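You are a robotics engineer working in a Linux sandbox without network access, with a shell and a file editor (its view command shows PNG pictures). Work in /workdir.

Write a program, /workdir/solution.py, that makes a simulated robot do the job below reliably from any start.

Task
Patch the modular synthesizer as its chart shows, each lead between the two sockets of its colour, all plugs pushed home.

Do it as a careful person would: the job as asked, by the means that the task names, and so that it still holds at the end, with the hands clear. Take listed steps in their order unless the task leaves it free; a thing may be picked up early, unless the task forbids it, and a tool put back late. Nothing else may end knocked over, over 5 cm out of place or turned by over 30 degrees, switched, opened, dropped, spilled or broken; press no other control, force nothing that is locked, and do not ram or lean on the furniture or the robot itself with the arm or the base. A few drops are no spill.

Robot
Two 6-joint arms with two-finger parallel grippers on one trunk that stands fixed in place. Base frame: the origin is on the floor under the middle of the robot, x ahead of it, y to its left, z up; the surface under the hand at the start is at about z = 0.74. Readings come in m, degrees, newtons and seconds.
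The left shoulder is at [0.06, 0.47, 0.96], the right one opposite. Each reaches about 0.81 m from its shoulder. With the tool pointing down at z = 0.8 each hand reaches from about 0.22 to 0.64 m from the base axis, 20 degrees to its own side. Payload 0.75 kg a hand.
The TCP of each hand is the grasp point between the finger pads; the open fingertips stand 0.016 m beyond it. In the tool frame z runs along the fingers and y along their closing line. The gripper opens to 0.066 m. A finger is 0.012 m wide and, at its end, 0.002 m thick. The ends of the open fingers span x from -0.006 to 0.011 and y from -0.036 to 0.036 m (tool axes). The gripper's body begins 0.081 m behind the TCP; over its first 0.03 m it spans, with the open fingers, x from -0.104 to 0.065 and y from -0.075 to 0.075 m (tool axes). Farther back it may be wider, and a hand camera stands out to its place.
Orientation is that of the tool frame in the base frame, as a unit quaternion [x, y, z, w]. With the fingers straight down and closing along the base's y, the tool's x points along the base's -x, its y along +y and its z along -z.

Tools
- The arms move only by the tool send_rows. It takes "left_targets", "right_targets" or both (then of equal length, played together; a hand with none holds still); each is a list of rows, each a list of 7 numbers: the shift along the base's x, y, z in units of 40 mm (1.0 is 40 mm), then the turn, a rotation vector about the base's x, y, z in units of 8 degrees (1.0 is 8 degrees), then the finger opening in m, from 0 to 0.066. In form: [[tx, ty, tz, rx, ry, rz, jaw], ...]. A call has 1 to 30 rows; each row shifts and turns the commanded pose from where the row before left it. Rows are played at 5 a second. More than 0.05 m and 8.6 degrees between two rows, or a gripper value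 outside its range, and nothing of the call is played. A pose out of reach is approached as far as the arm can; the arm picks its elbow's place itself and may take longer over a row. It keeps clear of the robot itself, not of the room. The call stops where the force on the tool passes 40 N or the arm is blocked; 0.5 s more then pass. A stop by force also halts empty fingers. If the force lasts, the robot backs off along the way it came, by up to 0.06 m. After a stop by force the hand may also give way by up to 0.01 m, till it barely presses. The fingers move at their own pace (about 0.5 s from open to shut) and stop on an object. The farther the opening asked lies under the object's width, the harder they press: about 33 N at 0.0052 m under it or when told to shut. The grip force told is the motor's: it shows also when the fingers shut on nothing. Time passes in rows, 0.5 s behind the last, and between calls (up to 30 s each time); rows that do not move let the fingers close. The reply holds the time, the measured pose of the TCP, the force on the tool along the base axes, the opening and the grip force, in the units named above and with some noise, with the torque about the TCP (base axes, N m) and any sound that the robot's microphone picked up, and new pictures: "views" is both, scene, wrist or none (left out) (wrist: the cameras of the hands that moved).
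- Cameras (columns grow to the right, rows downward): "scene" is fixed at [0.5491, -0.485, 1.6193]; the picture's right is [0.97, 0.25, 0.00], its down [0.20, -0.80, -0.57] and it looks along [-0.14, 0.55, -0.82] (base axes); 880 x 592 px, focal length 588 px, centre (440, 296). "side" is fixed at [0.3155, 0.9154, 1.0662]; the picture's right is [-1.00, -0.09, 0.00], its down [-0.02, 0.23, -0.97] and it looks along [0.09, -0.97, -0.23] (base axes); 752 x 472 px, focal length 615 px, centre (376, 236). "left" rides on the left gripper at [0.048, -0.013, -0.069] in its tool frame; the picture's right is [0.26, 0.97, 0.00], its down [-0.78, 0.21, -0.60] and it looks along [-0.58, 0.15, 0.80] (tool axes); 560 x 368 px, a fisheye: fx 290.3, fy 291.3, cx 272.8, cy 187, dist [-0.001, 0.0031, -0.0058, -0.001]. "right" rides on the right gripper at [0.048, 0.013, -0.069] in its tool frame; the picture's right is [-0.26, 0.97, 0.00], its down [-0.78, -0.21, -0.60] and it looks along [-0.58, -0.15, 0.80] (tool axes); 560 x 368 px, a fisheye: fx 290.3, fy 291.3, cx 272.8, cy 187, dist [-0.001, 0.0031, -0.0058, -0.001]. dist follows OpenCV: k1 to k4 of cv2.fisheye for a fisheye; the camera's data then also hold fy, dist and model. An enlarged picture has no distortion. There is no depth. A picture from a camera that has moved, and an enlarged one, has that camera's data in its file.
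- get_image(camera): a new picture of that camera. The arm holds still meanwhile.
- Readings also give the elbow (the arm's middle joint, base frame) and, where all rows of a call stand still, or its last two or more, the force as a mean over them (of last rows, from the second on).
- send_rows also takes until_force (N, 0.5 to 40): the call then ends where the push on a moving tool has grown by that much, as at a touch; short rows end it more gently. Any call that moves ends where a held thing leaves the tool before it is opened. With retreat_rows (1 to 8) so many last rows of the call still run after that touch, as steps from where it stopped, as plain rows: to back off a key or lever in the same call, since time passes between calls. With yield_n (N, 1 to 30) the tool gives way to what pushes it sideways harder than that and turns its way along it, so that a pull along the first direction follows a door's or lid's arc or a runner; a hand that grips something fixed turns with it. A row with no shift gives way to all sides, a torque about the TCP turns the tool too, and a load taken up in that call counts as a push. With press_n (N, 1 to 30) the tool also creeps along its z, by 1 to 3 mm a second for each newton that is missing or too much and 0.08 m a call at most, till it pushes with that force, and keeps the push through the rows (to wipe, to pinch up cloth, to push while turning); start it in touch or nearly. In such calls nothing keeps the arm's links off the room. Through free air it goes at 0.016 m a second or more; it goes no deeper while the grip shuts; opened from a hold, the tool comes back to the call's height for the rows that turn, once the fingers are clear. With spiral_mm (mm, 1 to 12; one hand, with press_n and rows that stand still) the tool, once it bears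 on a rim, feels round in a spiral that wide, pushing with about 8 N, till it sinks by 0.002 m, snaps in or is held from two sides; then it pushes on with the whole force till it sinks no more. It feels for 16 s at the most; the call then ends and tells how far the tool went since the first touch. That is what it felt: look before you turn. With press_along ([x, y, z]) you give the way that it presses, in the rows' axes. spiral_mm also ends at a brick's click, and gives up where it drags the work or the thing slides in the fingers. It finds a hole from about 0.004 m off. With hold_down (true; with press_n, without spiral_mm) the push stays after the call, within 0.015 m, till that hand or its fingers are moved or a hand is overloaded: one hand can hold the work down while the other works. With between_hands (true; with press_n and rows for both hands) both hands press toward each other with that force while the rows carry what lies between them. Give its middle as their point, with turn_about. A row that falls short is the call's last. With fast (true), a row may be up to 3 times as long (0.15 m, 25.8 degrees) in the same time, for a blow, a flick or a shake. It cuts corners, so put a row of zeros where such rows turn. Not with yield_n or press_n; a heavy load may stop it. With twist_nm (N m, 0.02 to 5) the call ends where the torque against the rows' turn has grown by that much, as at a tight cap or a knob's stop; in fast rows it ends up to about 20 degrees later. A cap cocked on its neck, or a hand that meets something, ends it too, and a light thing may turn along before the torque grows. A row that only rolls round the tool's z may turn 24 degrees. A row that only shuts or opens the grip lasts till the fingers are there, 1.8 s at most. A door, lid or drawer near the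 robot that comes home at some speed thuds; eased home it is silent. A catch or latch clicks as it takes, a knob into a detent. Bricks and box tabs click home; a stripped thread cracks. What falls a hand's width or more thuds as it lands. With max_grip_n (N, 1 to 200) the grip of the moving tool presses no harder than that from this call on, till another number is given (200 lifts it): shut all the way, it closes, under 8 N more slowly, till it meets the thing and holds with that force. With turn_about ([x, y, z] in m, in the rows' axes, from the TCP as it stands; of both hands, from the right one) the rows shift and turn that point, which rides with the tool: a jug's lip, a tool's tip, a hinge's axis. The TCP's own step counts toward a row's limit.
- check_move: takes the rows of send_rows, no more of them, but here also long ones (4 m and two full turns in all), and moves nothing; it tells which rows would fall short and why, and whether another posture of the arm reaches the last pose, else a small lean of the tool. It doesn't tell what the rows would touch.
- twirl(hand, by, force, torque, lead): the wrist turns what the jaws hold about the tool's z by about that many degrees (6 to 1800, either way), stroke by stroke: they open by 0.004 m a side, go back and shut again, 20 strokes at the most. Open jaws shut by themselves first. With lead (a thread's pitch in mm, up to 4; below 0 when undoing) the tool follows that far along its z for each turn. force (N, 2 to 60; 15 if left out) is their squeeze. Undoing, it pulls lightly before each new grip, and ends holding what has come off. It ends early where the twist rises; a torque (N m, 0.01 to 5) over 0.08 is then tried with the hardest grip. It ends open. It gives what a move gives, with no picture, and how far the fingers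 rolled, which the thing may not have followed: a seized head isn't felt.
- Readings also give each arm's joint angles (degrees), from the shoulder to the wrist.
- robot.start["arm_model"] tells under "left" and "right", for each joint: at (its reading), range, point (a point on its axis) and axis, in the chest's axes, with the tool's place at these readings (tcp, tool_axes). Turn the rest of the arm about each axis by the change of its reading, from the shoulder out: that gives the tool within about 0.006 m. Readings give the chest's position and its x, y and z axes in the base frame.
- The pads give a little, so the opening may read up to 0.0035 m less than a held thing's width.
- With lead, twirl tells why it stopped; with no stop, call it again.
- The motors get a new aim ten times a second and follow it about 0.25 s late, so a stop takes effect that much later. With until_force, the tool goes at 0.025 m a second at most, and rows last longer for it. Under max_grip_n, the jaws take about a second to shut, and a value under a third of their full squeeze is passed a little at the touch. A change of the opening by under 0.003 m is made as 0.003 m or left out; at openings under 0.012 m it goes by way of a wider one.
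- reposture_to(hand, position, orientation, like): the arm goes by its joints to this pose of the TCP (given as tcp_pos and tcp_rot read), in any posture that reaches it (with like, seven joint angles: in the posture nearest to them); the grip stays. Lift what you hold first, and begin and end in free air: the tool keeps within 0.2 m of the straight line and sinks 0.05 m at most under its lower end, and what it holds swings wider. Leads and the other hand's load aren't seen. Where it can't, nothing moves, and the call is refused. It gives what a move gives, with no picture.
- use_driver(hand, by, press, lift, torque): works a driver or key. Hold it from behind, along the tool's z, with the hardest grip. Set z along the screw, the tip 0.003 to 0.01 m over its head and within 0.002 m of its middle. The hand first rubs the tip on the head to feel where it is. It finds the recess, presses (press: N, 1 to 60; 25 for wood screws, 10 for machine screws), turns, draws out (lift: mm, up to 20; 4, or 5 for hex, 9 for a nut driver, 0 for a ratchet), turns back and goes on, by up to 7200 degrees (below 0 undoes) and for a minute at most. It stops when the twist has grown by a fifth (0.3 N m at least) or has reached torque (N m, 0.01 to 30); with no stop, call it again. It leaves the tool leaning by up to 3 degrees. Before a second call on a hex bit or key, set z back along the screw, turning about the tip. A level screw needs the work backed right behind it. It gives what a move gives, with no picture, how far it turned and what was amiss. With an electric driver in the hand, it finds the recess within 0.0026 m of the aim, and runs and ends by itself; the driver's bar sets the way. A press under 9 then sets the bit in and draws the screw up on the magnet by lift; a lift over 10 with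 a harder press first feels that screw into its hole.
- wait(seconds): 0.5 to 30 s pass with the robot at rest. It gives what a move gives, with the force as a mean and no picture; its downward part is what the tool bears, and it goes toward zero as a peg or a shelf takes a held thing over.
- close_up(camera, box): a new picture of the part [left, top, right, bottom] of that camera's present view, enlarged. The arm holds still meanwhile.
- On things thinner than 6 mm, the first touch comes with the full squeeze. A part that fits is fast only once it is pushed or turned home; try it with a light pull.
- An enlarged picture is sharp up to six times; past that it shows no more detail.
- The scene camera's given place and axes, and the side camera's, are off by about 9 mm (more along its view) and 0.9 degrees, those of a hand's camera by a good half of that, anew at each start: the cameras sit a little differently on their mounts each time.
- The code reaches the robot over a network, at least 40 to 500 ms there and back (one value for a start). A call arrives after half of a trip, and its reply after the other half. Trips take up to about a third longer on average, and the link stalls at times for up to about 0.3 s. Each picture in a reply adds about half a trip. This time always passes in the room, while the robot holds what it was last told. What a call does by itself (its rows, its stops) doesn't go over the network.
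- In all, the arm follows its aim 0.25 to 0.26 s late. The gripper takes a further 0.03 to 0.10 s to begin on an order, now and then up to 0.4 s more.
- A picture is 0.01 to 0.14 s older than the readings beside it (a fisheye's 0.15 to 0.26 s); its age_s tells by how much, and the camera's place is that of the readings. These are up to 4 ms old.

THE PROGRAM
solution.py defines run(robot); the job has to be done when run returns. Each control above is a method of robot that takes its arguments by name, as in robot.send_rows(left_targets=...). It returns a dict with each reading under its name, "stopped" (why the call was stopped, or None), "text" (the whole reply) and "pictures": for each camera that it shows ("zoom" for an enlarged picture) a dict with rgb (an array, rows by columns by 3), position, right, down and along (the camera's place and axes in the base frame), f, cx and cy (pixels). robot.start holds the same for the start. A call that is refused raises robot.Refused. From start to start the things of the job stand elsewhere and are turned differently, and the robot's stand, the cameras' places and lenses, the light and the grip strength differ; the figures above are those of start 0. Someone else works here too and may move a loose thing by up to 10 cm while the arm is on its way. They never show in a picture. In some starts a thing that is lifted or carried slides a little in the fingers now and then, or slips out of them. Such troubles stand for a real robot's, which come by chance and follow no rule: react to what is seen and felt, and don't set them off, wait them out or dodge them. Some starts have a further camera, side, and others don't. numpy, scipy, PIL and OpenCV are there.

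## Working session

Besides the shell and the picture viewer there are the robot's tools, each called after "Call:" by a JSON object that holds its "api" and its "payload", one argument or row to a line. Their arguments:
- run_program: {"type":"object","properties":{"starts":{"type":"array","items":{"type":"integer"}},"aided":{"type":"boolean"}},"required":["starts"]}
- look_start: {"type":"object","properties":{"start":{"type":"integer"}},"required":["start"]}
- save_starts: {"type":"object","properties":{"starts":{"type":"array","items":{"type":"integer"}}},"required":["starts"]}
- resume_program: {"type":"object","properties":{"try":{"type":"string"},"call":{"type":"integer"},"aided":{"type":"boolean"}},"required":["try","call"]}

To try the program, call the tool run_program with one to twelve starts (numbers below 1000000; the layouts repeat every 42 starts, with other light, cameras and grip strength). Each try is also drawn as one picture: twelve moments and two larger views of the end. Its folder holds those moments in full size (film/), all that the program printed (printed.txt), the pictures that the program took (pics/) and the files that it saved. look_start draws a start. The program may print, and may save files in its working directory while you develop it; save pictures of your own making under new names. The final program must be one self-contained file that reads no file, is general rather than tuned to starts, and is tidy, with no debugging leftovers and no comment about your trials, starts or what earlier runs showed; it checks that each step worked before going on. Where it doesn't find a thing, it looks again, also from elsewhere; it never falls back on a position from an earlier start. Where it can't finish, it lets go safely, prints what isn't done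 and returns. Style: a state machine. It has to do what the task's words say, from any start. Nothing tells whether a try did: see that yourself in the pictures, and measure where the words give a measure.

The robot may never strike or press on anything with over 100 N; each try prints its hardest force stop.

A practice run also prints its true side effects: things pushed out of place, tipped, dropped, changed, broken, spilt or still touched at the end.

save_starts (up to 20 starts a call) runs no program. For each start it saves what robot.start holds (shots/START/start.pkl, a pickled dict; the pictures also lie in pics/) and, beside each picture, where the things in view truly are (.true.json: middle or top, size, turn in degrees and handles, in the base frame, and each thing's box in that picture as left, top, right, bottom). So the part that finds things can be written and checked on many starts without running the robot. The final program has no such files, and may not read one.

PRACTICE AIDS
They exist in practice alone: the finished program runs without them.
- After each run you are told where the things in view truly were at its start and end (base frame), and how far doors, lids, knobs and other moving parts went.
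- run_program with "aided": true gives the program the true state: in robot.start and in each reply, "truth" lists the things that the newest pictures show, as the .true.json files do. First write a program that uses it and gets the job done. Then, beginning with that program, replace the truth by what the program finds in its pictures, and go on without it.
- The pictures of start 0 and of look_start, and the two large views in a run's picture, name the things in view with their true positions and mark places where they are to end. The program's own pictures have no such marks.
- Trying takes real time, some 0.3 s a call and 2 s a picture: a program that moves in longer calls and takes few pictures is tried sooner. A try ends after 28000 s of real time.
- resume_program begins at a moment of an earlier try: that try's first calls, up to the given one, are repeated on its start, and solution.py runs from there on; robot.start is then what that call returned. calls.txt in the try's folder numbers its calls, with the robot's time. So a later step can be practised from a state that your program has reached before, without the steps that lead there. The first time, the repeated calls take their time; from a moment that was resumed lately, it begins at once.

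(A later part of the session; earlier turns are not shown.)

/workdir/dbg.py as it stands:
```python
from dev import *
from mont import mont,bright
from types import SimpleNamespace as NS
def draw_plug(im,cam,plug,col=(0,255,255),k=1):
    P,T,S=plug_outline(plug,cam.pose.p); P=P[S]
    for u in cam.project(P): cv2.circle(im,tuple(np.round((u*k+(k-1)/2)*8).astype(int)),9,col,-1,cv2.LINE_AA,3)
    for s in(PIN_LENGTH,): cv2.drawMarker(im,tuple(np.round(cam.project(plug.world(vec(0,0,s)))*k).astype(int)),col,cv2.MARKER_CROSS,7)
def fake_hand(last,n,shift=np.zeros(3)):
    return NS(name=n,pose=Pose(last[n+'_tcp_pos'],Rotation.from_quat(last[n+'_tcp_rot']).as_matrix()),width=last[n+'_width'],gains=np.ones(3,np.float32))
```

```bash
cd /workdir && cat src/e_sight.py src/f_plug.py
```

```text
# Finger shape in the tool frame; widths and thickness grow with the distance from the tip.
FINGER_X, FINGER_TIP = 0.003, 0.016
FINGER_HALF, FINGER_FLARE = 0.005, 0.218
FINGER_THICK, FINGER_WEDGE, FINGER_SPLAY = 0.0013, 0.413, 0.042


def behind_fingers(hand, eye, points, margin=0.0008):
    """Which of the points the hand's own fingers hide from the eye."""
    start, ends = hand.pose.local(eye), hand.pose.local(points)
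    half, inner = FINGER_HALF + FINGER_FLARE * FINGER_TIP + margin, hand.width / 2
    hidden = np.zeros(ends.shape[:-1], bool)
    for side in (1, -1):
        normals = np.array([(0, -side, 0), (0, side, FINGER_WEDGE), (1, 0, FINGER_FLARE), (-1, 0, FINGER_FLARE), (0, 0, 1)])
        limits = vec(margin - inner, inner + FINGER_THICK + FINGER_WEDGE * FINGER_TIP + margin,
                     half + FINGER_X, half - FINGER_X, FINGER_TIP + margin)
        rates = (ends - start) @ normals.T + 1e-12
        crossings = (limits - normals @ start) / rates
        enter = np.where(rates < 0, crossings, 0).max(-1)
        hidden |= enter < np.minimum(np.where(rates > 0, crossings, 1).min(-1), 0.985)
    return hidden


class Edges:
    """The edges in a picture, and the means to lay a model's outline on them."""

    def __init__(self, camera):
        self.camera = camera
        image = cv2.GaussianBlur(np.sqrt(camera.rgb.astype(np.float32) + 6), (0, 0), 0.9)
        slope = (cv2.Sobel(image, -1, 1, 0) + 1j * cv2.Sobel(image, -1, 0, 1)) / 8
        square = (slope ** 2).mean(2)
        self.squares = cv2.GaussianBlur(np.dstack([square.real, square.imag]).astype(np.float32), (0, 0), 0.7)
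        self.grain = max(0.02, 1.5 * float(np.median(np.sqrt(length(self.squares)))))

    def pull(self, axes, points, tangents, shown, pivot, stiffness, so_far, reach):
        """One step that lays outlines on their likeliest edges within `reach` pixels, and each point's support.

        The step is a shift and a turn about the pivot, in the given axes; the outlines may be many.
        """
        uv = self.camera.project(points)
        along = self.camera.project(points + 1e-4 * tangents) - uv
        normal = unit(along[..., ::-1] * (1, -1))
        steps = np.arange(-reach - 1, reach + 2)
        squares = pixels_at(self.squares, uv[..., None, :] + normal[..., None, :] * steps[:, None])
        doubled = np.stack([normal[..., 0] ** 2 - normal[..., 1] ** 2, 2 * normal[..., 0] * normal[..., 1]], -1)
        strength = np.sqrt(over(3 * (squares * doubled[..., None, :]).sum(-1) - 2 * length(squares)))
        before, middle, after = strength[..., :-2], strength[..., 1:-1], strength[..., 2:]
        places = steps[1:-1] + np.clip(0.5 * (before - after) / np.minimum(before - 2 * middle + after, -1e-6), -0.5, 0.5)
        weights = ((middle > before) & (middle >= after) & np.asarray(shown)[..., None]) * over(1 - self.grain / (middle + 1e-9)) ** 2
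        axes = axes.T[:, None, None]
        motions = np.concatenate([np.broadcast_to(axes, (3, *points.shape)), np.cross(axes, points - pivot[..., None, :])])
        effects = np.moveaxis(((self.camera.project(points + 1e-5 * motions) - uv) * normal).sum(-1), 0, -1) / 1e-5
        step = np.zeros_like(so_far)
        for spread in np.maximum(np.geomspace(reach / 2, reach / 5, 3), 0.8):
            odds = weights * np.exp(-0.5 * ((places - effects @ step[..., None]) / spread) ** 2)
            total = odds.sum(-1) + 1e-9
            tug = np.swapaxes(effects * (total / (total + 0.15))[..., None], -1, -2) / (4 * spread ** 2)
            aims = (odds * places).sum(-1) / total
            step = np.linalg.solve(tug @ effects + stiffness, tug @ aims[..., None] - stiffness @ so_far[..., None])[..., 0]
        return step, odds.max(-1)


def nudged(pose, step, pivot):
    """A pose shifted, and turned about a pivot, by a step in its own axes."""
    centre = Pose(pivot, pose.R)
    return centre @ Pose(step[..., :3], turn(step[..., 3:])) @ centre.inverse() @ pose


def finger_outline(opening):
    """Points on the outline of both fingertips as the hand's camera sees them, with outward directions."""
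    def corner(side, edge, back, outer):
        thickness = FINGER_THICK + FINGER_WEDGE * back if outer else FINGER_SPLAY * back
        return vec(FINGER_X + edge * (FINGER_HALF + FINGER_FLARE * back),
                   side * (opening / 2 + thickness), FINGER_TIP - back)

    points, normals = [], []
    for side in (1, -1):
        for a, b, normal, count in (((1, 0, 0), (-1, 0, 0), (0, -side, 0), 6), ((-1, 0, 0), (-1, 0.025, 0), (0, -side, 0), 12),
                                    ((1, 0, 1), (1, 0.025, 1), (0.7, 0, 0.7), 14), ((1, 0, 0), (1, 0, 1), (0.7, 0, 0.7), 2)):
            parts = (np.arange(count)[:, None] + 0.5) / count
            points.extend(corner(side, *a) * (1 - parts) + corner(side, *b) * parts)
            normals += [normal] * count
    return np.array(points), np.array(normals, float)


def camera_offset(views):
    """How far a hand's camera truly sits from its given place (tool frame), and how well that fits.

    Each view is a picture of the dark fingertips against the table, with the tool's pose and opening.
    """
    images = [np.log(cv2.GaussianBlur(camera.rgb.max(2).astype(np.float32), (0, 0), 0.8) + 15) for camera, _, _ in views]
    shift = np.zeros(3)
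    for span, count, across in ((0.018, 25, 0.0012), (0.002, 9, 0.0005), (0.0008, 9, 0.0003), (0.0003, 7, 0.0002)):
        shifts = shift + np.array(list(itertools.product(np.linspace(-span, span, count), repeat=3)))
        merits = 0
        for image, (camera, pose, opening) in zip(images, views):
            points, normals = finger_outline(opening)
            outside, inside = (camera.sample(image, pose.world(points + k * across * normals - shifts[:, None]))
                               for k in (1, -1))
            merits = merits + np.clip(outside - inside, -0.8, 0.8).mean(1) / len(views)
        shift = shifts[merits.argmax()]
    return shift, merits.max()
# A plug's frame has its origin at the front of the barrel and its z toward the tip of the pin.
PIN_LENGTH, PIN_RADIUS, TIP_RADIUS = 0.030, 0.00315, 0.00175
BARREL_LENGTH, BARREL_RADIUS = 0.030, 0.007
CONE_LENGTH, CONE_RADII, CORD_RADIUS = 0.010, (0.0045, 0.003), 0.0022
PLUG_BACK = BARREL_LENGTH + CONE_LENGTH

TABLE_RGB = vec(118, 140, 112)
PALETTE = {"red": (190, 50, 40), "orange": (225, 120, 35), "yellow": (216, 190, 60), "pink": (230, 140, 165),
           "purple": (119, 70, 146), "blue": (52, 93, 160), "white": (234, 232, 218)}


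def chroma(rgb):
    """Colour as a complex number: its angle is the hue, its size the saturation."""
    r, g, b = np.moveaxis(np.asarray(rgb, np.float32), -1, 0)
    return ((r - g) + 1j * ((r + g) / 2 - b)) / (r + g + b + 12)


def likeness(rgb, colour):
    """From 0 to 1, how much each white-balanced pixel looks like the plastic of that colour."""
    seen, wanted, light = chroma(rgb), chroma(PALETTE[colour]), rgb.max(-1)
    if colour == "white":
        green = ramp(-seen.real, 0.045, 0.02)
        return (ramp(np.abs(seen - wanted - 0.02j), 0.13, 0.06) * green * ramp(light, 70, 170)).astype(np.float32)
    ratio = seen / wanted
    hue = ramp(np.abs(np.angle(ratio, deg=True)), *((19, 9) if colour in ("red", "orange", "yellow") else (36, 20)))
    saturation = ramp(np.abs(ratio), 0.3, 0.6) * ramp(np.abs(ratio), 2.5, 1.9)
    return (hue * saturation * ramp(light, 18, 45)).astype(np.float32)


def plug_pose(origin, axis, across=(0.6, 0.8, 0.01)):
    """A plug's frame with its y as near to `across` as the axis allows."""
    x = unit(np.cross(across, axis))
    return Pose(origin, np.c_[x, np.cross(unit(axis), x), unit(axis)])


def outline_table():
    """Where a plug can show edges: rows of place along it, radius, taper, and angle round it or side of a flank."""
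    taper = (CONE_RADII[0] - CONE_RADII[1]) / CONE_LENGTH
    flanks = [(s, PIN_RADIUS, 0) for s in np.linspace(0.002, PIN_LENGTH - 0.003, 10)]
    flanks += [(-s, BARREL_RADIUS, 0) for s in np.linspace(0.001, BARREL_LENGTH - 0.002, 13)]
    flanks += [(-BARREL_LENGTH - s, CONE_RADII[0] - taper * s, taper) for s in np.linspace(0.002, CONE_LENGTH - 0.001, 4)]
    rims = [(s, radius, 0, math.tau * (k + 0.5) / count) for s, radius, count in
            ((PIN_LENGTH, TIP_RADIUS, 8), (0, BARREL_RADIUS, 22), (0.0004 - BARREL_LENGTH, BARREL_RADIUS - 0.0003, 22)) for k in range(count)]
    table = np.array([(*flank, side) for flank in flanks for side in (1, -1)] + rims)
    return *table.T, np.arange(len(table)) < 2 * len(flanks)


OUTLINE = outline_table()


def plug_outline(plugs, eye):
    """Points on the edges of plugs as seen from the eye, the edges' directions, and which points the plug does not hide."""
    s, radius, taper, angle, flank = OUTLINE
    height = ((eye - plugs.p) * plugs.z).sum(-1, keepdims=True)
    facing = eye - plugs.p - height * plugs.z
    distance = length(facing)[..., None]
    axes = np.stack([facing / distance, np.cross(plugs.z, facing / distance), plugs.z], -2)
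    angle = np.where(flank, angle * np.arccos(np.clip((radius + taper * (height - s)) / distance, -0.9, 0.9)), angle)
    cos, sin = np.cos(angle), np.sin(angle)
    x, y = radius * cos, radius * sin
    tangents = np.stack([np.where(flank, taper * cos, -sin), np.where(flank, taper * sin, cos), flank + 0 * x], -1)
    nearest = (x * (x - distance) + y * y) / ((x - distance) ** 2 + y * y)
    shown = np.ones(x.shape, bool)
    for ends, girth in (((0, PIN_LENGTH - 0.002), PIN_RADIUS), ((0.001 - BARREL_LENGTH, 0), BARREL_RADIUS),
                        ((-PLUG_BACK - 0.01, -BARREL_LENGTH), CONE_RADII[1]), ((0, PIN_LENGTH), TIP_RADIUS)):
        enter, leave = np.sort([np.clip((end - s) / (height - s + 1e-9), 0, 1) for end in ends], axis=0)
        t = np.clip(nearest, enter, leave)
        shown &= (leave - enter < 1e-4) | (np.hypot(x + t * (distance - x), y - t * y) > girth - 0.00005)
    return plugs.p[..., None, :] + np.stack([x, y, s + 0 * x], -1) @ axes, tangents @ axes, shown


def plug_stencil(angle, step, slope=0.0):
    """Weights for a plug's coloured part (sum 1) and its surroundings (sum -1), centred on the barrel.

    The tip lies at `angle` from the first picture axis; `slope` is the sine of its lean along the view.
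    """
    n = int(0.036 / step)
    rows, columns = np.mgrid[-n:n + 1, -n:n + 1] * step
    along = rows * math.cos(angle) + columns * math.sin(angle)
    across = np.abs(columns * math.cos(angle) - rows * math.sin(angle))
    shortening = math.sqrt(1 - slope ** 2)
    half = BARREL_LENGTH / 2 * shortening + abs(slope) * np.sqrt(np.maximum(BARREL_RADIUS ** 2 - across ** 2, 0))
    tail = -along / shortening - BARREL_LENGTH / 2
    barrel = np.maximum(across - BARREL_RADIUS, np.abs(along) - half)
    cone = np.maximum(across - np.interp(tail, (0, CONE_LENGTH), CONE_RADII), np.maximum(-tail, tail - 0.018))
    outside = np.minimum(barrel, cone)
    inner = ramp(outside, step / 2, -step / 2) * np.where(barrel < 0, 1, 1.5)
    outer = ramp(outside, 0, step) * ramp(outside, 0.005, 0.004) * (tail < 0.016) * np.where(along > half, 2, 1)
    return (inner / inner.sum() - outer / outer.sum()).astype(np.float32)


class Sight:
    """A picture from a hand's camera, prepared for finding plugs of one colour."""

    def __init__(self, camera, hand, colour, other=None, floor=0.0):
        self.camera, self.hand, self.other, self.floor, self.eye = camera, hand, other, floor, camera.pose.p
        rgb = camera.rgb.astype(np.float32) * hand.gains
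        self.like = likeness(cv2.GaussianBlur(rgb, (0, 0), 0.8), colour)
        self.edges = Edges(camera)

    def visible(self, points):
        shown = self.camera.sees(points) & (points[..., 2] > self.floor) & ~behind_fingers(self.hand, self.eye, points)
        return shown & ~behind_fingers(self.other, self.eye, points, 0.002) if self.other else shown

    def evidence(self, points):
        """Above zero where the colour shows, below where it does not, zero where the view is blocked."""
        return ((self.camera.sample(self.like, points) - 0.4) * self.visible(points)).astype(np.float32)

    def facing(self, plug):
        """The plane through the barrel that faces the camera, x toward the tip, and the plug's slope out of it."""
        middle = plug.world(vec(0, 0, -BARREL_LENGTH / 2))
        view = unit(middle - self.eye)
        across = unit(np.cross(view, plug.R[:, 2]))
        return Pose(middle, np.c_[np.cross(across, view), across, view]), float(np.clip(view @ plug.R[:, 2], -0.9, 0.9))

    def search(self, guess, reach, depth, swing):
        """Rough poses of plugs near a guess, best first: `reach` across the view, `depth` along it, `swing` in degrees."""
        plane, slope = self.facing(guess)
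        step, distance, found = 0.0015, norm(plane.p - self.eye), []
        angles = np.radians(np.linspace(-swing, swing, 1 + 2 * math.ceil(swing / 11)))
        stencils = [plug_stencil(angle, step, slope) for angle in angles]
        span = math.log(1 + depth / distance)
        for scale in np.exp(np.linspace(-span, span, 1 + 2 * math.ceil(span / 0.11))):
            layer = Pose(self.eye + scale * (plane.p - self.eye), plane.R)
            points = plane_points(layer, reach + 0.036, reach + 0.036, step)
            evidence, n = self.evidence(points), len(stencils[0]) // 2
            points = points[n:-n, n:-n]
            stray = 0.1 * np.sum((points - layer.p) ** 2, -1) / reach ** 2 + 0.04 * (math.log(scale) / span) ** 2
            for angle, stencil in zip(angles, stencils):
                merit = cv2.matchTemplate(evidence, stencil, cv2.TM_CCORR) - stray - 0.04 * (math.degrees(angle) / swing) ** 2
                found.append((merit.max(), points[np.unravel_index(merit.argmax(), merit.shape)], angle))
        poses = []
        for _, middle, angle in sorted(found, key=lambda entry: -entry[0]):
            axis = turn_onto(plane.R[:, 2], unit(middle - self.eye)) @ turn(angle * plane.R[:, 2]) @ guess.R[:, 2]
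            poses.append(plug_pose(middle + BARREL_LENGTH / 2 * axis, axis))
        return poses

    def settle(self, guess, sigma, starts=()):
        """The plug whose outline lies best on the picture's edges, and its merit from about 0 to 1.

        `sigma` tells how far it may be from the guess: along the plug's x, y, z, and in degrees about its x and y.
        """
        sigma, middle = np.r_[sigma[:3], np.radians(sigma[3:]), 1e-3], guess.ahead(-BARREL_LENGTH / 2)
        seeds = [np.r_[middle.local(start.ahead(-BARREL_LENGTH / 2).p), rotvec_of(turn_onto(UP, start.z @ guess.R))]
                 for start in starts or [guess]]
        scatter = np.minimum(sigma, vec(0.002, 0.002, 0.002, 0.2, 0.2, 0) if starts else sigma)
        steps = np.vstack([seeds, np.resize(seeds, (40, 6)) + CHANCE.normal(size=(40, 6)) * scatter])
        pixels_per_metre = self.camera.focal[0] / norm(middle.p - self.eye)
        for reach, keep in ((0.0025, 60), (0.0015, 16), (0.001, 8), (0.0006, 5), (0.0005, 1)):
            plugs = nudged(guess, steps, middle.p)
            points, tangents, shown = plug_outline(plugs, self.eye)
            shown &= self.visible(points)
            step, support = self.edges.pull(guess.R, points, tangents, shown, plugs.ahead(-BARREL_LENGTH / 2).p,
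                                            np.diag(sigma ** -2), steps, max(3, round(reach * pixels_per_metre)))
            merits = (support - 0.2 * shown).sum(1) / 60 + 0.5 * self.colouring(plugs)
            steps = steps + step
            order = np.argsort(0.01 * ((steps / sigma) ** 2).sum(1) - merits)[:keep]
            steps, merit = steps[order], float(merits[order[0]])
        return nudged(guess, steps[0], middle.p), merit

    def colouring(self, plugs):
        """How well the colour fills the barrels of plugs and stops around them, from about 0 to 1."""
        across = unit(np.cross(plugs.z, plugs.p - self.eye))
        inside = [(s, side) for s in np.linspace(-0.027, -0.003, 5) for side in (-0.0045, 0, 0.0045)]
        outside = [(s, side) for s in (-0.024, -0.015, -0.006, 0.014) for side in (-0.0095, 0.0095)] + [(0.014, 0), (0.022, 0)]
        means = [self.evidence(plugs.p[..., None, :] + np.array(spots) @ np.stack([plugs.z, across], -2)).mean(-1)
                 for spots in (inside, outside)]
        return means[0] - means[1]

    def find(self, guess, reach, depth=0.02, swing=20):
        """The plug near a guess, or None where the picture shows none."""
        spread = max(reach, depth) / 2
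        plug, merit = self.settle(guess, vec(spread, spread, spread, swing / 2, swing / 2), self.search(guess, reach, depth, swing)[:6])
        self.merit = merit
        return plug if merit > 0.45 and self.colouring(plug) > 0.15 else None

    def lying(self, height):
        """All plugs that lie at about this height, best first."""
        step, found = 0.0015, []
        middle = self.eye + self.camera.pose.z * (height - self.eye[2]) / self.camera.pose.z[2]
        points = plane_points(Pose(middle, np.eye(3)), 0.3, 0.3, step)
        evidence, angles = self.evidence(points), np.radians(np.arange(0, 360, 15))
        merits = np.array([cv2.filter2D(evidence, -1, plug_stencil(angle, step)) for angle in angles])
        best = merits.max(0)
        tops = np.argwhere((best > 0.42) & (best == cv2.dilate(best, np.ones((9, 9)))))
        for i, j in sorted(tops, key=lambda top: -best[tuple(top)])[:8]:
            axis = compass(math.degrees(angles[merits[:, i, j].argmax()]))
            rough = plug_pose(points[i, j] + BARREL_LENGTH / 2 * axis, axis, np.cross(UP, axis))
            plug, merit = self.settle(rough, vec(0.004, 0.004, 0.004, 10, 4), [rough])
            if merit > 0.45 and all(norm(plug.p - other.p) > 0.012 for _, other in found):
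                found.append((merit, plug))
        return [plug for _, plug in sorted(found, key=lambda entry: -entry[0])]


def white_balance(rgb):
    """Gains that give the green table top, which fills much of the picture, its known colour."""
    pixels = rgb[::4, ::4].reshape(-1, 3).astype(np.float32)
    table = pixels[(np.abs(chroma(pixels) - chroma(TABLE_RGB)) < 0.06) & (pixels[:, 1] > 70)]
    return (TABLE_RGB / np.median(table, axis=0) if len(table) > 500 else np.ones(3)).astype(np.float32)
```

```bash
cd /workdir && cat src/g_panel.py src/h_room.py
```

```text
# The panel's frame has its origin on the middle socket, x toward the knobs and z up.
TABLE_Z, PANEL_Z = 0.74, 0.816
COLUMN_PITCH, ROW_PITCH, RING_RADIUS, HOLE_RADIUS = 0.055, 0.05284, 0.008, 0.0037
SOCKETS = {(column, row): vec((1 - row) * ROW_PITCH, (2 - column) * COLUMN_PITCH, 0)
           for column in range(5) for row in range(3)}


def gray_of(camera):
    return cv2.cvtColor(camera.rgb, cv2.COLOR_RGB2GRAY)


def ring_response(gray, step):
    """How much each spot of a top view looks like the middle of a bright socket ring on the dark panel."""
    n = int(0.0115 / step)
    rows, columns = np.mgrid[-n:n + 1, -n:n + 1] * step
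    radius, angle = np.hypot(rows, columns), np.arctan2(rows, columns)
    light, contrasts = np.log(gray.astype(np.float32) + 12), []
    for k in range(6):
        sector = np.cos(angle - k * math.pi / 3) > 0.8
        ring, around = (((radius > low) & (radius < high) & sector).astype(np.float32)
                        for low, high in ((0.0045, 0.0076), (0.0086, 0.0114)))
        contrasts.append(cv2.filter2D(light, -1, ring / ring.sum() - around / around.sum()))
    return np.clip(np.mean(contrasts, 0) - np.std(contrasts, 0), 0, 1)


def summit(values):
    """The position, finer than a cell, and the height of a map's top; no height where it lies on the border."""
    i, j = np.unravel_index(values.argmax(), values.shape)
    if not (0 < i < values.shape[0] - 1 and 0 < j < values.shape[1] - 1):
        return vec(i, j), 0.0
    fine = [0.5 * (a - c) / min(a - 2 * b + c, -1e-9) for a, b, c in (values[i - 1:i + 2, j], values[i, j - 1:j + 2])]
    return vec(i, j) + fine, float(values[i, j])


def solve_pose(camera, pose, points, pixels, sway=0.03, lean=0.1):
    """The pose near a guess that puts its points on the pixels, and each point's miss in pixels."""
    def moved(x):
        return Pose(pose.p + x[:3], turn(x[3:]) @ pose.R)

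    def misses(x):
        return np.r_[(camera.project(moved(x).world(points)) - pixels).ravel(), x[:3] / sway, x[3:] / lean]

    best = least_squares(misses, np.zeros(6), loss="soft_l1", x_scale=[1e-3] * 3 + [1e-2] * 3)
    return moved(best.x), np.linalg.norm(best.fun[:-6].reshape(-1, 2), axis=1)


def find_rings(camera):
    """The panel's pose from a picture of all its sockets, and how many rings bear it out."""
    gray, step = gray_of(camera), 0.001
    points = plane_points(Pose((0.43, 0, PANEL_Z), np.eye(3)), 0.25, 0.4, step)
    votes = cv2.dilate(ring_response(camera.sample(gray, points), step), np.ones((9, 9)))
    votes, points = np.pad(np.minimum(votes, 0.45)[::3, ::3], 60), points[::3, ::3]
    grid, (height, width), best = np.array(list(SOCKETS.values())), points.shape[:2], -1
    for yaw, scale in itertools.product(np.radians(np.arange(-44, 45, 2)), np.linspace(0.92, 1.08, 5)):
        cells = 60 + np.round(grid @ rot_z(yaw).T * scale / (3 * step)).astype(int)
        tally = sum(votes[i:i + height, j:j + width] for i, j, _ in cells)
        if tally.max() > best:
            best, middle = tally.max(), points[np.unravel_index(tally.argmax(), tally.shape)]
            pose = Pose(camera.pose.p + (middle - camera.pose.p) / scale, rot_z(yaw))
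    return fit_rings(camera, pose, grid, (0.012, 0.005, 0.003))


def fit_rings(camera, pose, sockets, reaches, least=6, lean=0.1):
    """The panel's pose near a guess, from the rings of these sockets, and how many of them bear it out."""
    gray = gray_of(camera)
    for reach in reaches:
        found, pixels = [], []
        for socket in sockets:
            patch = plane_points(Pose(pose.world(socket), pose.R), reach + 0.012, reach + 0.012, 0.0005)
            place, strength = summit(ring_response(camera.sample(gray, patch), 0.0005)[24:-24, 24:-24])
            if strength > 0.12:
                found.append(socket)
                pixels.append(camera.project(pose.world(socket + np.r_[place * 0.0005 - reach, 0])))
        if len(found) < least:
            return pose, 0
        pose, misses = solve_pose(camera, pose, np.array(found), np.array(pixels), lean=lean)
    return pose, int((misses < 2).sum())


def behind_plug(plug, eye, points):
    """Which of the points a plug hides from the eye."""
    centres = plug.ahead(np.linspace(PIN_LENGTH, -PLUG_BACK, 18)).p - eye
    radii = np.where(np.arange(18) < 7, PIN_RADIUS + 0.001, BARREL_RADIUS + 0.0015)
    return (length(np.cross(unit(points - eye)[:, None], centres)) < radii).any(1)


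def trace_rings(sight, panel, sockets, plugs, pivot):
    """The panel's pose from the edges of the rings in a near view, and how many rings' worth of edge bear it out."""
    spokes = np.array([compass(angle) for angle in range(0, 360, 18)])
    rims = np.concatenate([SOCKETS[socket] + radius * spokes for socket in sockets for radius in (RING_RADIUS, HOLE_RADIUS)])
    shown = sight.visible(panel.world(rims))
    for plug in plugs:
        shown &= ~behind_plug(plug, sight.eye, panel.world(rims))
    if shown.sum() < 20:
        return panel, 0.0
    rims, tangents = rims[shown], np.resize(np.cross(UP, spokes), rims.shape)[shown] @ panel.R.T
    sigma, pixels_per_metre = vec(0.005, 0.005, 0.004, 0.012, 0.012, 0.02), sight.camera.focal[0] / norm(pivot - sight.eye)
    steps = np.array([(x, y, 0, 0, 0, 0) for x, y in itertools.product(np.linspace(-0.006, 0.006, 5), repeat=2)])
    for reach, keep in ((0.002, 6), (0.001, 2), (0.0006, 1)):
        points = nudged(panel, steps, pivot).spread(rims)
        step, support = sight.edges.pull(panel.R, points, tangents, True, pivot, np.diag(sigma ** -2), steps,
                                         max(3, round(reach * pixels_per_metre)))
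        order = np.argsort(-support.sum(1))[:keep]
        steps, rings = (steps + step)[order], support[order[0]].sum() / 40
    return nudged(panel, steps[0], pivot), rings


def solve_offsets(views, hands):
    """Find the joints' offsets that make all views of the level panel agree; returns the panel's pose.

    A view holds a hand, its joint readings and the panel's pose in its tool frame.
    """
    spread = np.tile((0.01, 0.015, 0.015, 0.04, 0.04, 0.04), len(hands))

    def panel_at(x):
        return Pose((x[0], x[1], PANEL_Z), rot_z(x[2]))

    def misses(x):
        panel, offsets, found = panel_at(x), x[3:].reshape(-1, 6), [x[3:] / spread]
        for hand, q, seen in views:
            there = hand.arm.forward(q + offsets[hands.index(hand)]) @ seen
            found += [(there.p - panel.p) / 0.0015, rotvec_of(there.R @ panel.R.T) / 0.005]
        return np.concatenate(found)

    best = least_squares(misses, np.r_[0.43, np.zeros(2 + len(spread))], loss="soft_l1", f_scale=2).x
    for hand, offsets in zip(hands, best[3:].reshape(-1, 6)):
        hand.q, hand.offsets = hand.q + offsets - hand.offsets, offsets
        hand.pose = hand.arm.forward(hand.q)
    return panel_at(best)
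CORD_LENGTH, CORD_BEND = 0.25, 0.027
FINGER_SPHERES = 12


def hand_spheres(name, opening):
    """The gripper as spheres (x, y, z, radius) in the tool frame, the fingers first."""
    spheres = []
    for back, side in itertools.product((0.004, 0.012, 0.022, 0.036, 0.054, 0.075), (1, -1)):
        radius = 0.0045 + 0.22 * back
        spheres.append((FINGER_X, side * (opening / 2 + 0.2 * back), FINGER_TIP - back, radius))
    spheres += [(0, y, -0.1, 0.026) for y in np.linspace(-0.054, 0.054, 5)]
    spheres += [(0, 0, z, 0.038) for z in (-0.135, -0.17, -0.2)]
    spheres += [(-0.087, 0, -0.117, 0.03), (-0.05, 0, -0.125, 0.022), (0.05, -0.013 * SIDE[name], -0.074, 0.019)]
    return np.array(spheres)


def body(hand, q, opening=None):
    """Gripper, forearm and held plug at these joint angles, as sphere centres in the base frame and radii."""
    elbow, wrist, pose = hand.arm.links(q)
    spheres = hand_spheres(hand.name, hand.width if opening is None else opening)
    centres = spheres[:, :3] @ np.swapaxes(pose.R, -1, -2) + pose.p[..., None, :]
    forearm = elbow[..., None, :] + np.linspace(0, 0.8, 5)[:, None] * (wrist - elbow)[..., None, :]
    return np.concatenate([centres, forearm], -2), np.r_[spheres[:, 3], np.full(5, 0.042)]


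def without_fingers(spheres):
    return spheres[0][..., FINGER_SPHERES:, :], spheres[1][FINGER_SPHERES:]


def beads(start, end, count, radius):
    """A row of spheres between two points."""
    return start[..., None, :] + np.linspace(0, 1, count)[:, None] * (end - start)[..., None, :], np.full(count, radius)


def hanging_spot(plug):
    """About where the front of the other plug's barrel hangs when only this one is held."""
    half_bend = np.arccos(np.clip(plug.z[..., 2:], -1, 1)) / 2
    drop = CORD_LENGTH + PLUG_BACK - 2 * CORD_BEND * (1 - np.cos(half_bend))
    return plug.ahead(-PLUG_BACK).p - 2 * CORD_BEND * np.sin(half_bend) * unit(plug.z * (1, 1, 0)) - drop * UP


def cord_end(plug):
    """The point behind a plug from which its cord can go any way."""
    return plug.ahead(-PLUG_BACK - CORD_BEND).p


def cord_slack(one, another):
    return CORD_LENGTH - 2 * CORD_BEND - length(cord_end(one) - cord_end(another))


def gap_between(a, b):
    """The least distance between two sets of spheres."""
    squares = (a[0] ** 2).sum(-1)[..., :, None] + (b[0] ** 2).sum(-1)[..., None, :] - 2 * a[0] @ np.swapaxes(b[0], -1, -2)
    return (np.sqrt(over(squares)) - a[1][:, None] - b[1]).min((-1, -2))


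def lack(gap, wanted):
    """Millimetres by which a gap falls short."""
    return 1000 * over(wanted - gap)


class Room:
    """What the hands keep clear of, as boxes."""

    def __init__(self):
        self.panel = None
        self.chart = None
        self.seated = {}

    def blocks(self, cords):
        """Boxes as (frame, low corner, high corner); with `cords`, the space that patched leads take up too."""
        base = Pose(np.zeros(3), np.eye(3))
        blocks = [(base, (-1, -2, 0), (2, 2, TABLE_Z)), (base, (-1, -2, 0), (0.175, 2, 0.835))]
        if self.panel:
            blocks += [(self.panel, (-0.085, -0.152, -0.1), (0.147, 0.152, 0.003)),
                       (self.panel, (0.08, -0.13, 0), (0.112, 0.13, 0.03))]
            blocks += [(self.panel, SOCKETS[socket] - (0.006, 0.006, 0), SOCKETS[socket] + (0.006, 0.006, 0.042))
                       for socket in self.seated]
            if cords and len(self.seated) > 1:
                spots = np.array([SOCKETS[socket] for socket in self.seated])
                blocks.append((self.panel, spots.min(0) - (0.03, 0.03, 0), spots.max(0) + (0.03, 0.03, 0.1)))
        if self.chart:
            blocks.append(self.chart)
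        return blocks

    def gap(self, spheres, cords=True):
        """The least distance from a set of spheres to the room."""
        gaps = []
        for frame, low, high in self.blocks(cords):
            inside = frame.local(spheres[0])
            beyond = np.maximum(low - inside, inside - high)
            gaps.append((length(over(beyond)) - over(-beyond.max(-1)) - spheres[1]).min(-1))
        return np.min(gaps, axis=0)


def minimise(cost, low, high, count=600, rounds=6, start=None):
    """Search a box of parameters; cost(rows) gives each row's faults and its dislike. Returns the best row and its faults."""
    low, high = np.array(low, float), np.array(high, float)
    rows = CHANCE.uniform(low, high, (2 * count, len(low)))
    if start is not None:
        rows[0] = start
    for step in range(rounds + 1):
        faults, dislike = cost(rows)
        order = np.argsort(faults + dislike)[:count // 20]
        if step == rounds:
            return rows[order[0]], float(faults[order[0]]), float(dislike[order[0]])
        parents = np.repeat(rows[order], 19, axis=0)
        rows = np.vstack([rows[order], parents + CHANCE.normal(size=parents.shape) * (high - low) * 0.1 * 0.6 ** step])
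        rows = np.clip(rows, low, high)


class Planner:
    """Finds routes that keep the arms off the room and each other, and the lead slack and free."""

    def __init__(self, hands, room):
        self.hands, self.room = hands, room
        self.anchor = None

    def faults(self, postures, moving, margin=0.025, plugs_clear=None):
        """Millimetres of missing clearance for arrays of postures of both hands."""
        bodies = {hand: body(hand, q) for hand, q in postures.items()}
        faults = lack(gap_between(*bodies.values()), margin + 0.005)
        for hand in moving:
            faults = faults + lack(self.room.gap(bodies[hand]), margin)
        plugs = {hand: hand.arm.forward(q) @ hand.held for hand, q in postures.items() if hand.hold}
        for hand, plug in plugs.items():
            shape = beads(plug.ahead(PIN_LENGTH).p, plug.ahead(-PLUG_BACK).p, 3, 0.007)
            other = next(bodies[other] for other in bodies if other is not hand)
            faults = faults + lack(gap_between(shape, other), 0.015)
            if hand in (plugs_clear or moving):
                faults = faults + lack(self.room.gap(shape), 0.012)
        ends = list(plugs.values()) + ([self.anchor] if self.anchor else [])
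        if len(ends) == 2:
            slack = cord_slack(*ends)
            faults = faults + lack(slack, 0.012) + (0.2 * lack(-slack, -0.06) if len(plugs) == 2 else 0)
            cord = beads(*np.broadcast_arrays(*map(cord_end, ends)), 8, 0.002)
        elif plugs:
            cord = beads(cord_end(ends[0]), hanging_spot(ends[0]) - PIN_LENGTH * UP, 10, 0.01)
            faults = faults + 0.5 * lack(self.room.gap(cord), 0.01)
        else:
            return faults
        for hand, spheres in bodies.items():
            faults = faults + 0.5 * lack(gap_between(cord, without_fingers(spheres) if hand.hold else spheres), 0 if hand.hold else 0.02)
        return faults

    def routes(self, goals):
        """Joint routes for the hands that have goals: curves bent away from whatever is in the way."""
        t = np.linspace(0, 1, 21)[:, None]
        bends = np.c_[t * (1 - t) ** 2, t ** 2 * (1 - t)] * 6.75

        def curves(rows):
            pulls = rows.reshape(len(rows), len(goals), 2, 6)
            return {hand: hand.q + t * (goal - hand.q) + bends @ pulls[:, k] for k, (hand, goal) in enumerate(goals.items())}

        def cost(rows):
            moving = curves(rows)
            faults = self.faults({hand: moving.get(hand, hand.q) for hand in self.hands}, goals)
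            faults = faults + sum(hand.arm.strain(q, margin=8) for hand, q in moving.items())
            excused = np.maximum(faults[:, :1] * (1 - t.T) ** 3, faults[:, -1:] * t.T ** 3)
            return over(faults - excused).max(1) + over(faults - excused).mean(1), 4 * length(rows)

        best = np.zeros(12 * len(goals))
        faults = cost(best[None])[0][0]
        for span in (0.25, 0.5):
            if faults > 3:
                limit = np.tile(vec(1, 1, 1, 1.5, 1.5, 1.5) * span, 2 * len(goals))
                best, faults, _ = minimise(cost, -limit, limit, count=120, rounds=7, start=best)
        return {hand: curve[0] for hand, curve in curves(best[None]).items()}, faults
```

```bash
cd /workdir && cat src/i_plans.py devlog.py dev.py
```

```text
HOVER = 0.075


def grip_on(part, lean, depth=0.01):
    """A plug held by its pin or its barrel, in the tool frame.

    `lean` is the angle of its axis from the tool's z toward x, `depth` its distance from the fingertips.
    """
    return Pose(vec(FINGER_X, 0, FINGER_TIP - depth), rot_y(np.radians(lean))).ahead(-0.018 if part == "pin" else 0.02)


def effort(hand, q):
    """Dislike of a posture for its distance from the present one and from a relaxed wrist."""
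    return length(q - hand.q) + 0.7 * length(q[..., 3:] - (0, 1.1, 0))


def tool_axes(heading, tilt, roll):
    return tool(heading, tilt) @ rot_z(np.radians(roll))


def bearing(hand, point):
    return heading_of(point - hand.arm.shoulder)


def within_reach(hand, pose):
    """The pose, drawn in toward the shoulder as far as the arm needs."""
    poses = pose.shifted(np.linspace(0, 0.25, 26)[:, None] * unit((hand.arm.shoulder - pose.p) * (1, 1, 0)))
    return pose.shifted(poses.p[hand.arm.strain(hand.arm.posture(poses), 8).argmin()] - pose.p)


def plan_view(hand, target, distance, turned=0, tilt=0, roll=0):
    """A reachable pose, tilted further if need be, from which the hand's camera sees the target beyond its fingertips."""
    for tilt in range(tilt, 60, 5):
        axes = tool_axes(bearing(hand, target) + turned, tilt, roll)
        pose = Pose(target - axes @ (distance * unit(vec(-0.2, 0, 1)) + hand.mount.p), axes)
        if hand.arm.strain(hand.arm.posture(pose), 10) == 0:
            return pose
    return None


def plan_pick(room, hand, plug, part):
    """The tool's pose for taking a lying plug by its pin or barrel, with the plan's faults and dislike."""
    heading, tilt = heading_of(plug.z), degrees_between(-UP, plug.z)

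    def goals(rows):
        way, lean, cant = np.where(rows[..., 0] < 0, -1, 1), rows[..., 1], rows[..., 2]
        frame = Pose(plug.p, tool(heading, tilt) @ rot_z(np.radians(cant + 90 * (1 + way))))
        return frame @ grip_on(part, way * (90 - lean), 0.006).inverse()

    def cost(rows):
        goal, faults = goals(rows), 0
        for back in (0.055, 0):
            q = hand.arm.posture(goal.ahead(-back))
            spheres = body(hand, q, 0.024)
            faults = faults + hand.arm.strain(q, 12) + lack(room.gap(without_fingers(spheres), False), 0.012)
        faults = faults + lack(room.gap(spheres, False), -0.004)
        return faults, 0.3 * effort(hand, q) + (rows[:, 2] / 8) ** 2 + ((rows[:, 1] - 5) / 15) ** 2

    best, faults, dislike = minimise(cost, (-1, -25, -25), (1, 35, 25), count=200)
    return goals(best), faults, dislike


def plan_pass(planner, giver, taker, lean):
    """Poses of both tools at which the taker can grip the free part of the giver's plug, and the plan's faults.

    The taker grips a barrel at the given lean, with the cord leaving on the side away from its camera.
    """
    room, anchor = planner.room, planner.anchor

    def goals(rows):
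        frames = [Pose(rows[..., :3], tool_axes(rows[..., 3], rows[..., 4], rows[..., k])) for k in (5, 6)]
        grip = grip_on("barrel", lean) if giver.hold == "pin" else grip_on("pin", np.sign(rows[..., 7]) * 70 + 40 * rows[..., 7])
        return frames[0] @ giver.held.inverse(), frames[1] @ grip.inverse(), frames[1]

    def cost(rows):
        give, take, plug = goals(rows)
        q = {giver: giver.arm.posture(give), taker: taker.arm.posture(take)}
        giving, taking = body(giver, q[giver]), body(taker, q[taker], 0.028)
        faults = sum(hand.arm.strain(q[hand]) + hand.arm.strain(hand.arm.posture(pose.ahead(-0.055)), 8)
                     for hand, pose in ((giver, give), (taker, take)))
        faults += lack(room.gap(giving), 0.02) + lack(room.gap(taking), 0.02)
        faults += lack(gap_between(without_fingers(giving), taking), 0.02) + lack(gap_between(giving, without_fingers(taking)), 0.02)
        view = beads((take @ taker.mount).p, plug.ahead(-BARREL_LENGTH / 2).p, 6, 0.004)
        faults += lack(gap_between(view, giving if giver.hold == "pin" else without_fingers(giving)), 0.006)
        dislike = effort(giver, q[giver]) + 0.5 * effort(taker, q[taker]) + 0.25 * lack(gap_between(giving, taking), 0.006)
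        if anchor:
            slack, way = cord_slack(plug, anchor), unit(cord_end(anchor) - cord_end(plug))
            faults += lack(slack, 0.025)
            dislike += 0.03 * lack(-slack, -0.07)
            cord = beads(cord_end(plug), np.broadcast_to(cord_end(anchor), plug.p.shape), 8, 0.002)
        else:
            spot, way = hanging_spot(plug), -UP
            cord = beads(cord_end(plug), spot - PIN_LENGTH * UP, 8, 0.01)
            faults += 0.5 * lack(room.gap(cord), 0.03)
        dislike += 0.1 * sum(lack(gap_between(cord, without_fingers(spheres)), 0.005) for spheres in (giving, taking))
        if giver.hold == "pin":
            faults += 40 * over(0.3 + (way * plug.R[..., 0]).sum(-1))
        else:
            dislike += 2 * np.abs((give.R[..., 1] * unit(view[0][:, 0] - view[0][:, -1])).sum(-1)) + ((np.abs(rows[:, 7]) - 0.6) / 0.5) ** 2
        return faults, dislike

    low, high = (anchor.p - (0.22, 0.22, -0.08), anchor.p + (0.1, 0.22, 0.28)) if anchor else ((0.22, -0.3, 1.05), (0.5, 0.3, 1.3))
    best, faults, _ = minimise(cost, (*low, -200, 0, -200, -200, -1), (*high, 200, 140, 200, 200, 1), count=1000, rounds=8)
    return *goals(best)[:2], faults


def plan_catch(planner, holder, catcher):
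    """Where the holder lets the loose plug hang, and the catcher's pose at that plug's pin."""
    room = planner.room

    def goals(rows):
        hold = Pose(holder.pose.p + rows[..., :3], turn(rows[..., 3:6]) @ holder.pose.R)
        hanging = Pose(hanging_spot(hold @ holder.held), tool(rows[..., 6], 0))
        return hold, hanging @ grip_on("pin", rows[..., 7]).inverse(), hanging

    def cost(rows):
        hold, catch, hanging = goals(rows)
        q = holder.arm.posture(hold)
        holding = body(holder, q)
        faults = holder.arm.strain(q, 12) + lack(room.gap(holding), 0.03)
        faults += lack(room.gap(beads(hanging.ahead(PIN_LENGTH).p, hanging.ahead(-0.2).p, 5, 0.02)), 0.03)
        faults += 40 * over(0.15 - (hold @ holder.held).R[:, 2, 0])
        for back in (0.1, -0.025, 0):
            q_catch = catcher.arm.posture(catch.ahead(-back))
            catching = body(catcher, q_catch, 0.03)
            faults += catcher.arm.strain(q_catch) + lack(room.gap(catching), 0.03) + lack(gap_between(holding, catching), 0.03)
        return faults, 3 * length(q - holder.q) + 0.7 * effort(catcher, q_catch) + ((rows[:, 7] - 78) / 15) ** 2

    toward = bearing(catcher, holder.pose.p)
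    span = vec(0.3, 0.45, 0.35, 1, 1, 1)
    for part in (0, 1):
        best, faults, _ = minimise(cost, (*-span * part, toward - 100, 58), (*span * part, toward + 100, 95), rounds=3 + 5 * part)
        if faults < 3:
            break
    return *goals(best), faults


def over_socket(panel, socket, heading, height):
    """A plug upright over a socket, the front of its barrel at that height."""
    return Pose(panel.world(SOCKETS[socket]) + height * UP, tool(heading, 0))


def insertion_faults(room, hand, held, socket, heading):
    """Faults of putting a plug into a socket with the tool at that heading, and the posture when it is home."""
    faults = 0
    for height in (HOVER, 0):
        q = hand.arm.posture(over_socket(room.panel, socket, heading, height) @ held.inverse())
        faults = faults + hand.arm.strain(q, 12) + lack(hand.arm.spare(q), 0.015)
    return faults + lack(room.gap(without_fingers(body(hand, q, 0.014)), False), 0.006), q


def least_faults(room, hand, held, socket):
    headings = bearing(hand, room.panel.world(SOCKETS[socket])) + np.linspace(-60, 60, 13)
    return insertion_faults(room, hand, held, socket, headings)[0].min()


def plan_lean(room, hand, socket):
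    """The dislike of letting this hand serve a socket, and the lean at which it should hold the plug."""
    return min((least_faults(room, hand, grip_on("barrel", lean - 4), socket)
                + least_faults(room, hand, grip_on("barrel", lean + 4), socket) + ((lean - 24) / 7) ** 2, lean)
               for lean in range(24, 43, 3))


def plan_insertion(planner, hand, helper, socket):
    """The heading for the inserting tool and, where the helper holds the lead's other plug, its place meanwhile."""
    room, spot = planner.room, planner.room.panel.world(SOCKETS[socket])

    def waiting(rows):
        return Pose(spot + rows[..., 1:4], tool_axes(rows[..., 4], rows[..., 5], rows[..., 6]))

    def cost(rows):
        faults, q = insertion_faults(room, hand, hand.held, socket, rows[:, 0])
        dislike = 0.5 * length(q[:, 3:] - (0, 1.1, 0))
        far_end = planner.anchor
        if helper.hold:
            wait = waiting(rows)
            q_wait, far_end = helper.arm.posture(wait), wait @ helper.held
            faults = faults + helper.arm.strain(q_wait)
            for height in (HOVER, 0):
                q = hand.arm.posture(over_socket(room.panel, socket, rows[:, 0], height) @ hand.held.inverse())
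                faults = faults + planner.faults({hand: q, helper: q_wait}, [helper], margin=0.03, plugs_clear=[helper])
            dislike = dislike + 0.7 * effort(helper, q_wait) + 0.05 * lack(cord_end(far_end)[:, 2], PANEL_Z + 0.14)
        toward = unit((cord_end(far_end) - spot)[..., :2])
        behind = -(toward[..., 0] * np.cos(np.radians(rows[:, 0])) + toward[..., 1] * np.sin(np.radians(rows[:, 0])))
        return faults, dislike + 6 * over(behind + 0.3)

    ahead, aside = bearing(hand, spot), bearing(helper, spot)
    best, faults, _ = minimise(cost, (ahead - 110, -0.27, -0.27, 0.06, aside - 80, -10, -70),
                               (ahead + 110, 0.15, 0.27, 0.26, aside + 80, 85, 70), rounds=7)
    return best[0], waiting(best), faults
"dev only: logs every plug fit with an overlay"
import dev, os, copy
from dbg import *
LOG=[]; N=[0]; T0=time.time()
def snapshot(s):
    h=s.hand; return dict(cam=copy.copy(s.camera),hand=NS(name=h.name,pose=h.pose,width=h.width,gains=h.gains,hold=h.hold))
_init=Sight.__init__
def init(s,camera,hand,colour,other=None,floor=0.0):
    _init(s,camera,hand,colour,other,floor); N[0]+=1; s.n=N[0]; s.depth=0; s.im=bright(camera.rgb[:,:,::-1]).copy(); s.colour=colour
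    os.makedirs('ov',exist_ok=True); s.rec=snapshot(s)|dict(colour=colour,calls=[],n=s.n,floor=floor,other=other and NS(pose=other.pose,width=other.width)); flush(s)
def flush(s):
    cv2.imwrite(f'ov/{s.n:03d}.jpg',s.im); pickle.dump(s.rec,open(f'ov/{s.n:03d}.pkl','wb'))
Sight.__init__=init
def wrap(name):
    f=getattr(Sight,name)
    def g(s,*a,**k):
        s.depth+=1
        try: r=f(s,*a,**k)
        finally: s.depth-=1
        if s.depth==0:
            s.rec['calls'].append((name,a,k,r))
            if a and isinstance(a[0],Pose): draw_plug(s.im,s.camera,a[0],(255,120,0))
            for p in (r if isinstance(r,list) else [r[0]] if isinstance(r,tuple) else [r]):
                if isinstance(p,Pose): draw_plug(s.im,s.camera,p)
            cv2.putText(s.im,f'{s.hand.name} {name}',(5,36),0,0.6,(0,255,255),1); flush(s)
        return r
    setattr(Sight,name,g)
for n in('find','settle','lying'): wrap(n)
def peek(s,tag,cams=('scene','side')):
    N[0]+=1; r=s.rig.robot; ims=[]
    for c,box in(('scene',[180,40,740,560]),('side',[130,0,620,440])):
        if c in r.start['pictures'] and c in cams: ims.append(bright(r.close_up(camera=c,box=box)['pictures']['zoom']['rgb'][:,:,::-1],0.6))
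    for k,im in enumerate(ims):
        im=im.copy(); cv2.putText(im,tag,(5,36),0,0.6,(0,255,255),1); os.makedirs('pk',exist_ok=True); cv2.imwrite(f'pk/{N[0]:03d}{"ab"[k]}.jpg',im)
Job.peek=peek

import atexit,glob
class Tap:
    "counts and logs the calls"
    def __init__(s,robot,n=0): s._r=robot; s.n=n; s.start=robot.start; s.Refused=robot.Refused; s.log=[]; atexit.register(s.dump)
    def dump(s): pickle.dump(s.log,open('log.pkl','wb'))
    def __getattr__(s,name):
        f=getattr(s._r,name)
        def g(**k):
            r=f(**k); s.n+=1; s.log.append((s.n,name,k,{a:b for a,b in r.items() if a!='pictures'})); return r
        return g

def checkpoint(j,tag=''):
    r=j.rig.robot; j.rig.robot=None; os.makedirs('cp',exist_ok=True)
    pickle.dump((j,N[0],'side' in r.start['pictures'],tag,CHANCE.bit_generator.state),open(f'cp/{r.n}.pkl','wb')); j.rig.robot=r
def restore(robot,run,n):
    j,N[0],side,tag,CHANCE.bit_generator.state=pickle.load(open(sorted(glob.glob(f'/workdir/runs/{run}*/cp/{n}.pkl'))[-1],'rb'))
    j.rig.robot=Tap(robot,n); j.rig.robot.start=dict(pictures={'scene':0}|({'side':0} if side else {})); CUR[:]=[j]; return j,getattr(j,tag)
CUR=[]; OPT=dict(peek=(),stop=None)
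def fmt(v):
    if isinstance(v,np.ndarray): return '['+' '.join(f'{a:.0f}' if abs(a)>=100 else f'{a:.2f}' if np.abs(v).max()<=1.3 else f'{a:.1f}' for a in v.ravel())+']'
    return f'{v:.1f}' if isinstance(v,(float,np.floating)) else str(v)
def log(line):
    with open('notes.txt','a') as f: f.write(line+'\n')
def note(*a): log(f'   {N[0]:3d} '+' '.join(map(fmt,a)))
dev.note=note
def step(j,state):
    name=state.__name__; r=j.rig.robot
    if name not in('decide','choose_lead'):
        checkpoint(j,name); log(f'{r.n} {name} {j.lead.colour if j.lead else ""} t={r.log[-1][3].get("clock",0) if r.log else 0:.0f} real={time.time()-T0:.0f}')
    if OPT['stop'] and OPT['stop'](j,name): return None
    try: nxt=state()
    except Setback as e:
        log(f'!! {r.n} {name}: {e}'); peek(j,f'{r.n} {name} !'); r.dump(); raise
    if name in OPT['peek']: peek(j,f'{r.n} {name}')
    return nxt
Job.step=step
dev.DEV_CHART=[('purple',((2,0),(3,2))),('red',((0,0),(1,1))),('yellow',((0,1),(1,2))),('blue',((0,2),(2,2))),('white',((1,0),(3,1))),('orange',((2,1),(4,2))),('pink',((3,0),(4,1)))]
dev.DEV_SETBACKS=3
def main(robot,resume=None,**opt):
    OPT.update(opt)
    if resume: j,state=restore(robot,*resume)
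    else: j,state=Job(Tap(robot)),None
    try: j.run(state)
    finally:
        j.rig.robot.dump(); print('seated',len(j.room.seated),'setbacks',j.setbacks)
import sys,pickle,time,glob
for f in sorted(glob.glob('/workdir/src/[a-y]_*.py')): exec(compile(open(f).read(),f,'exec'),globals())
np.set_printoptions(suppress=True,precision=4,linewidth=170)
```

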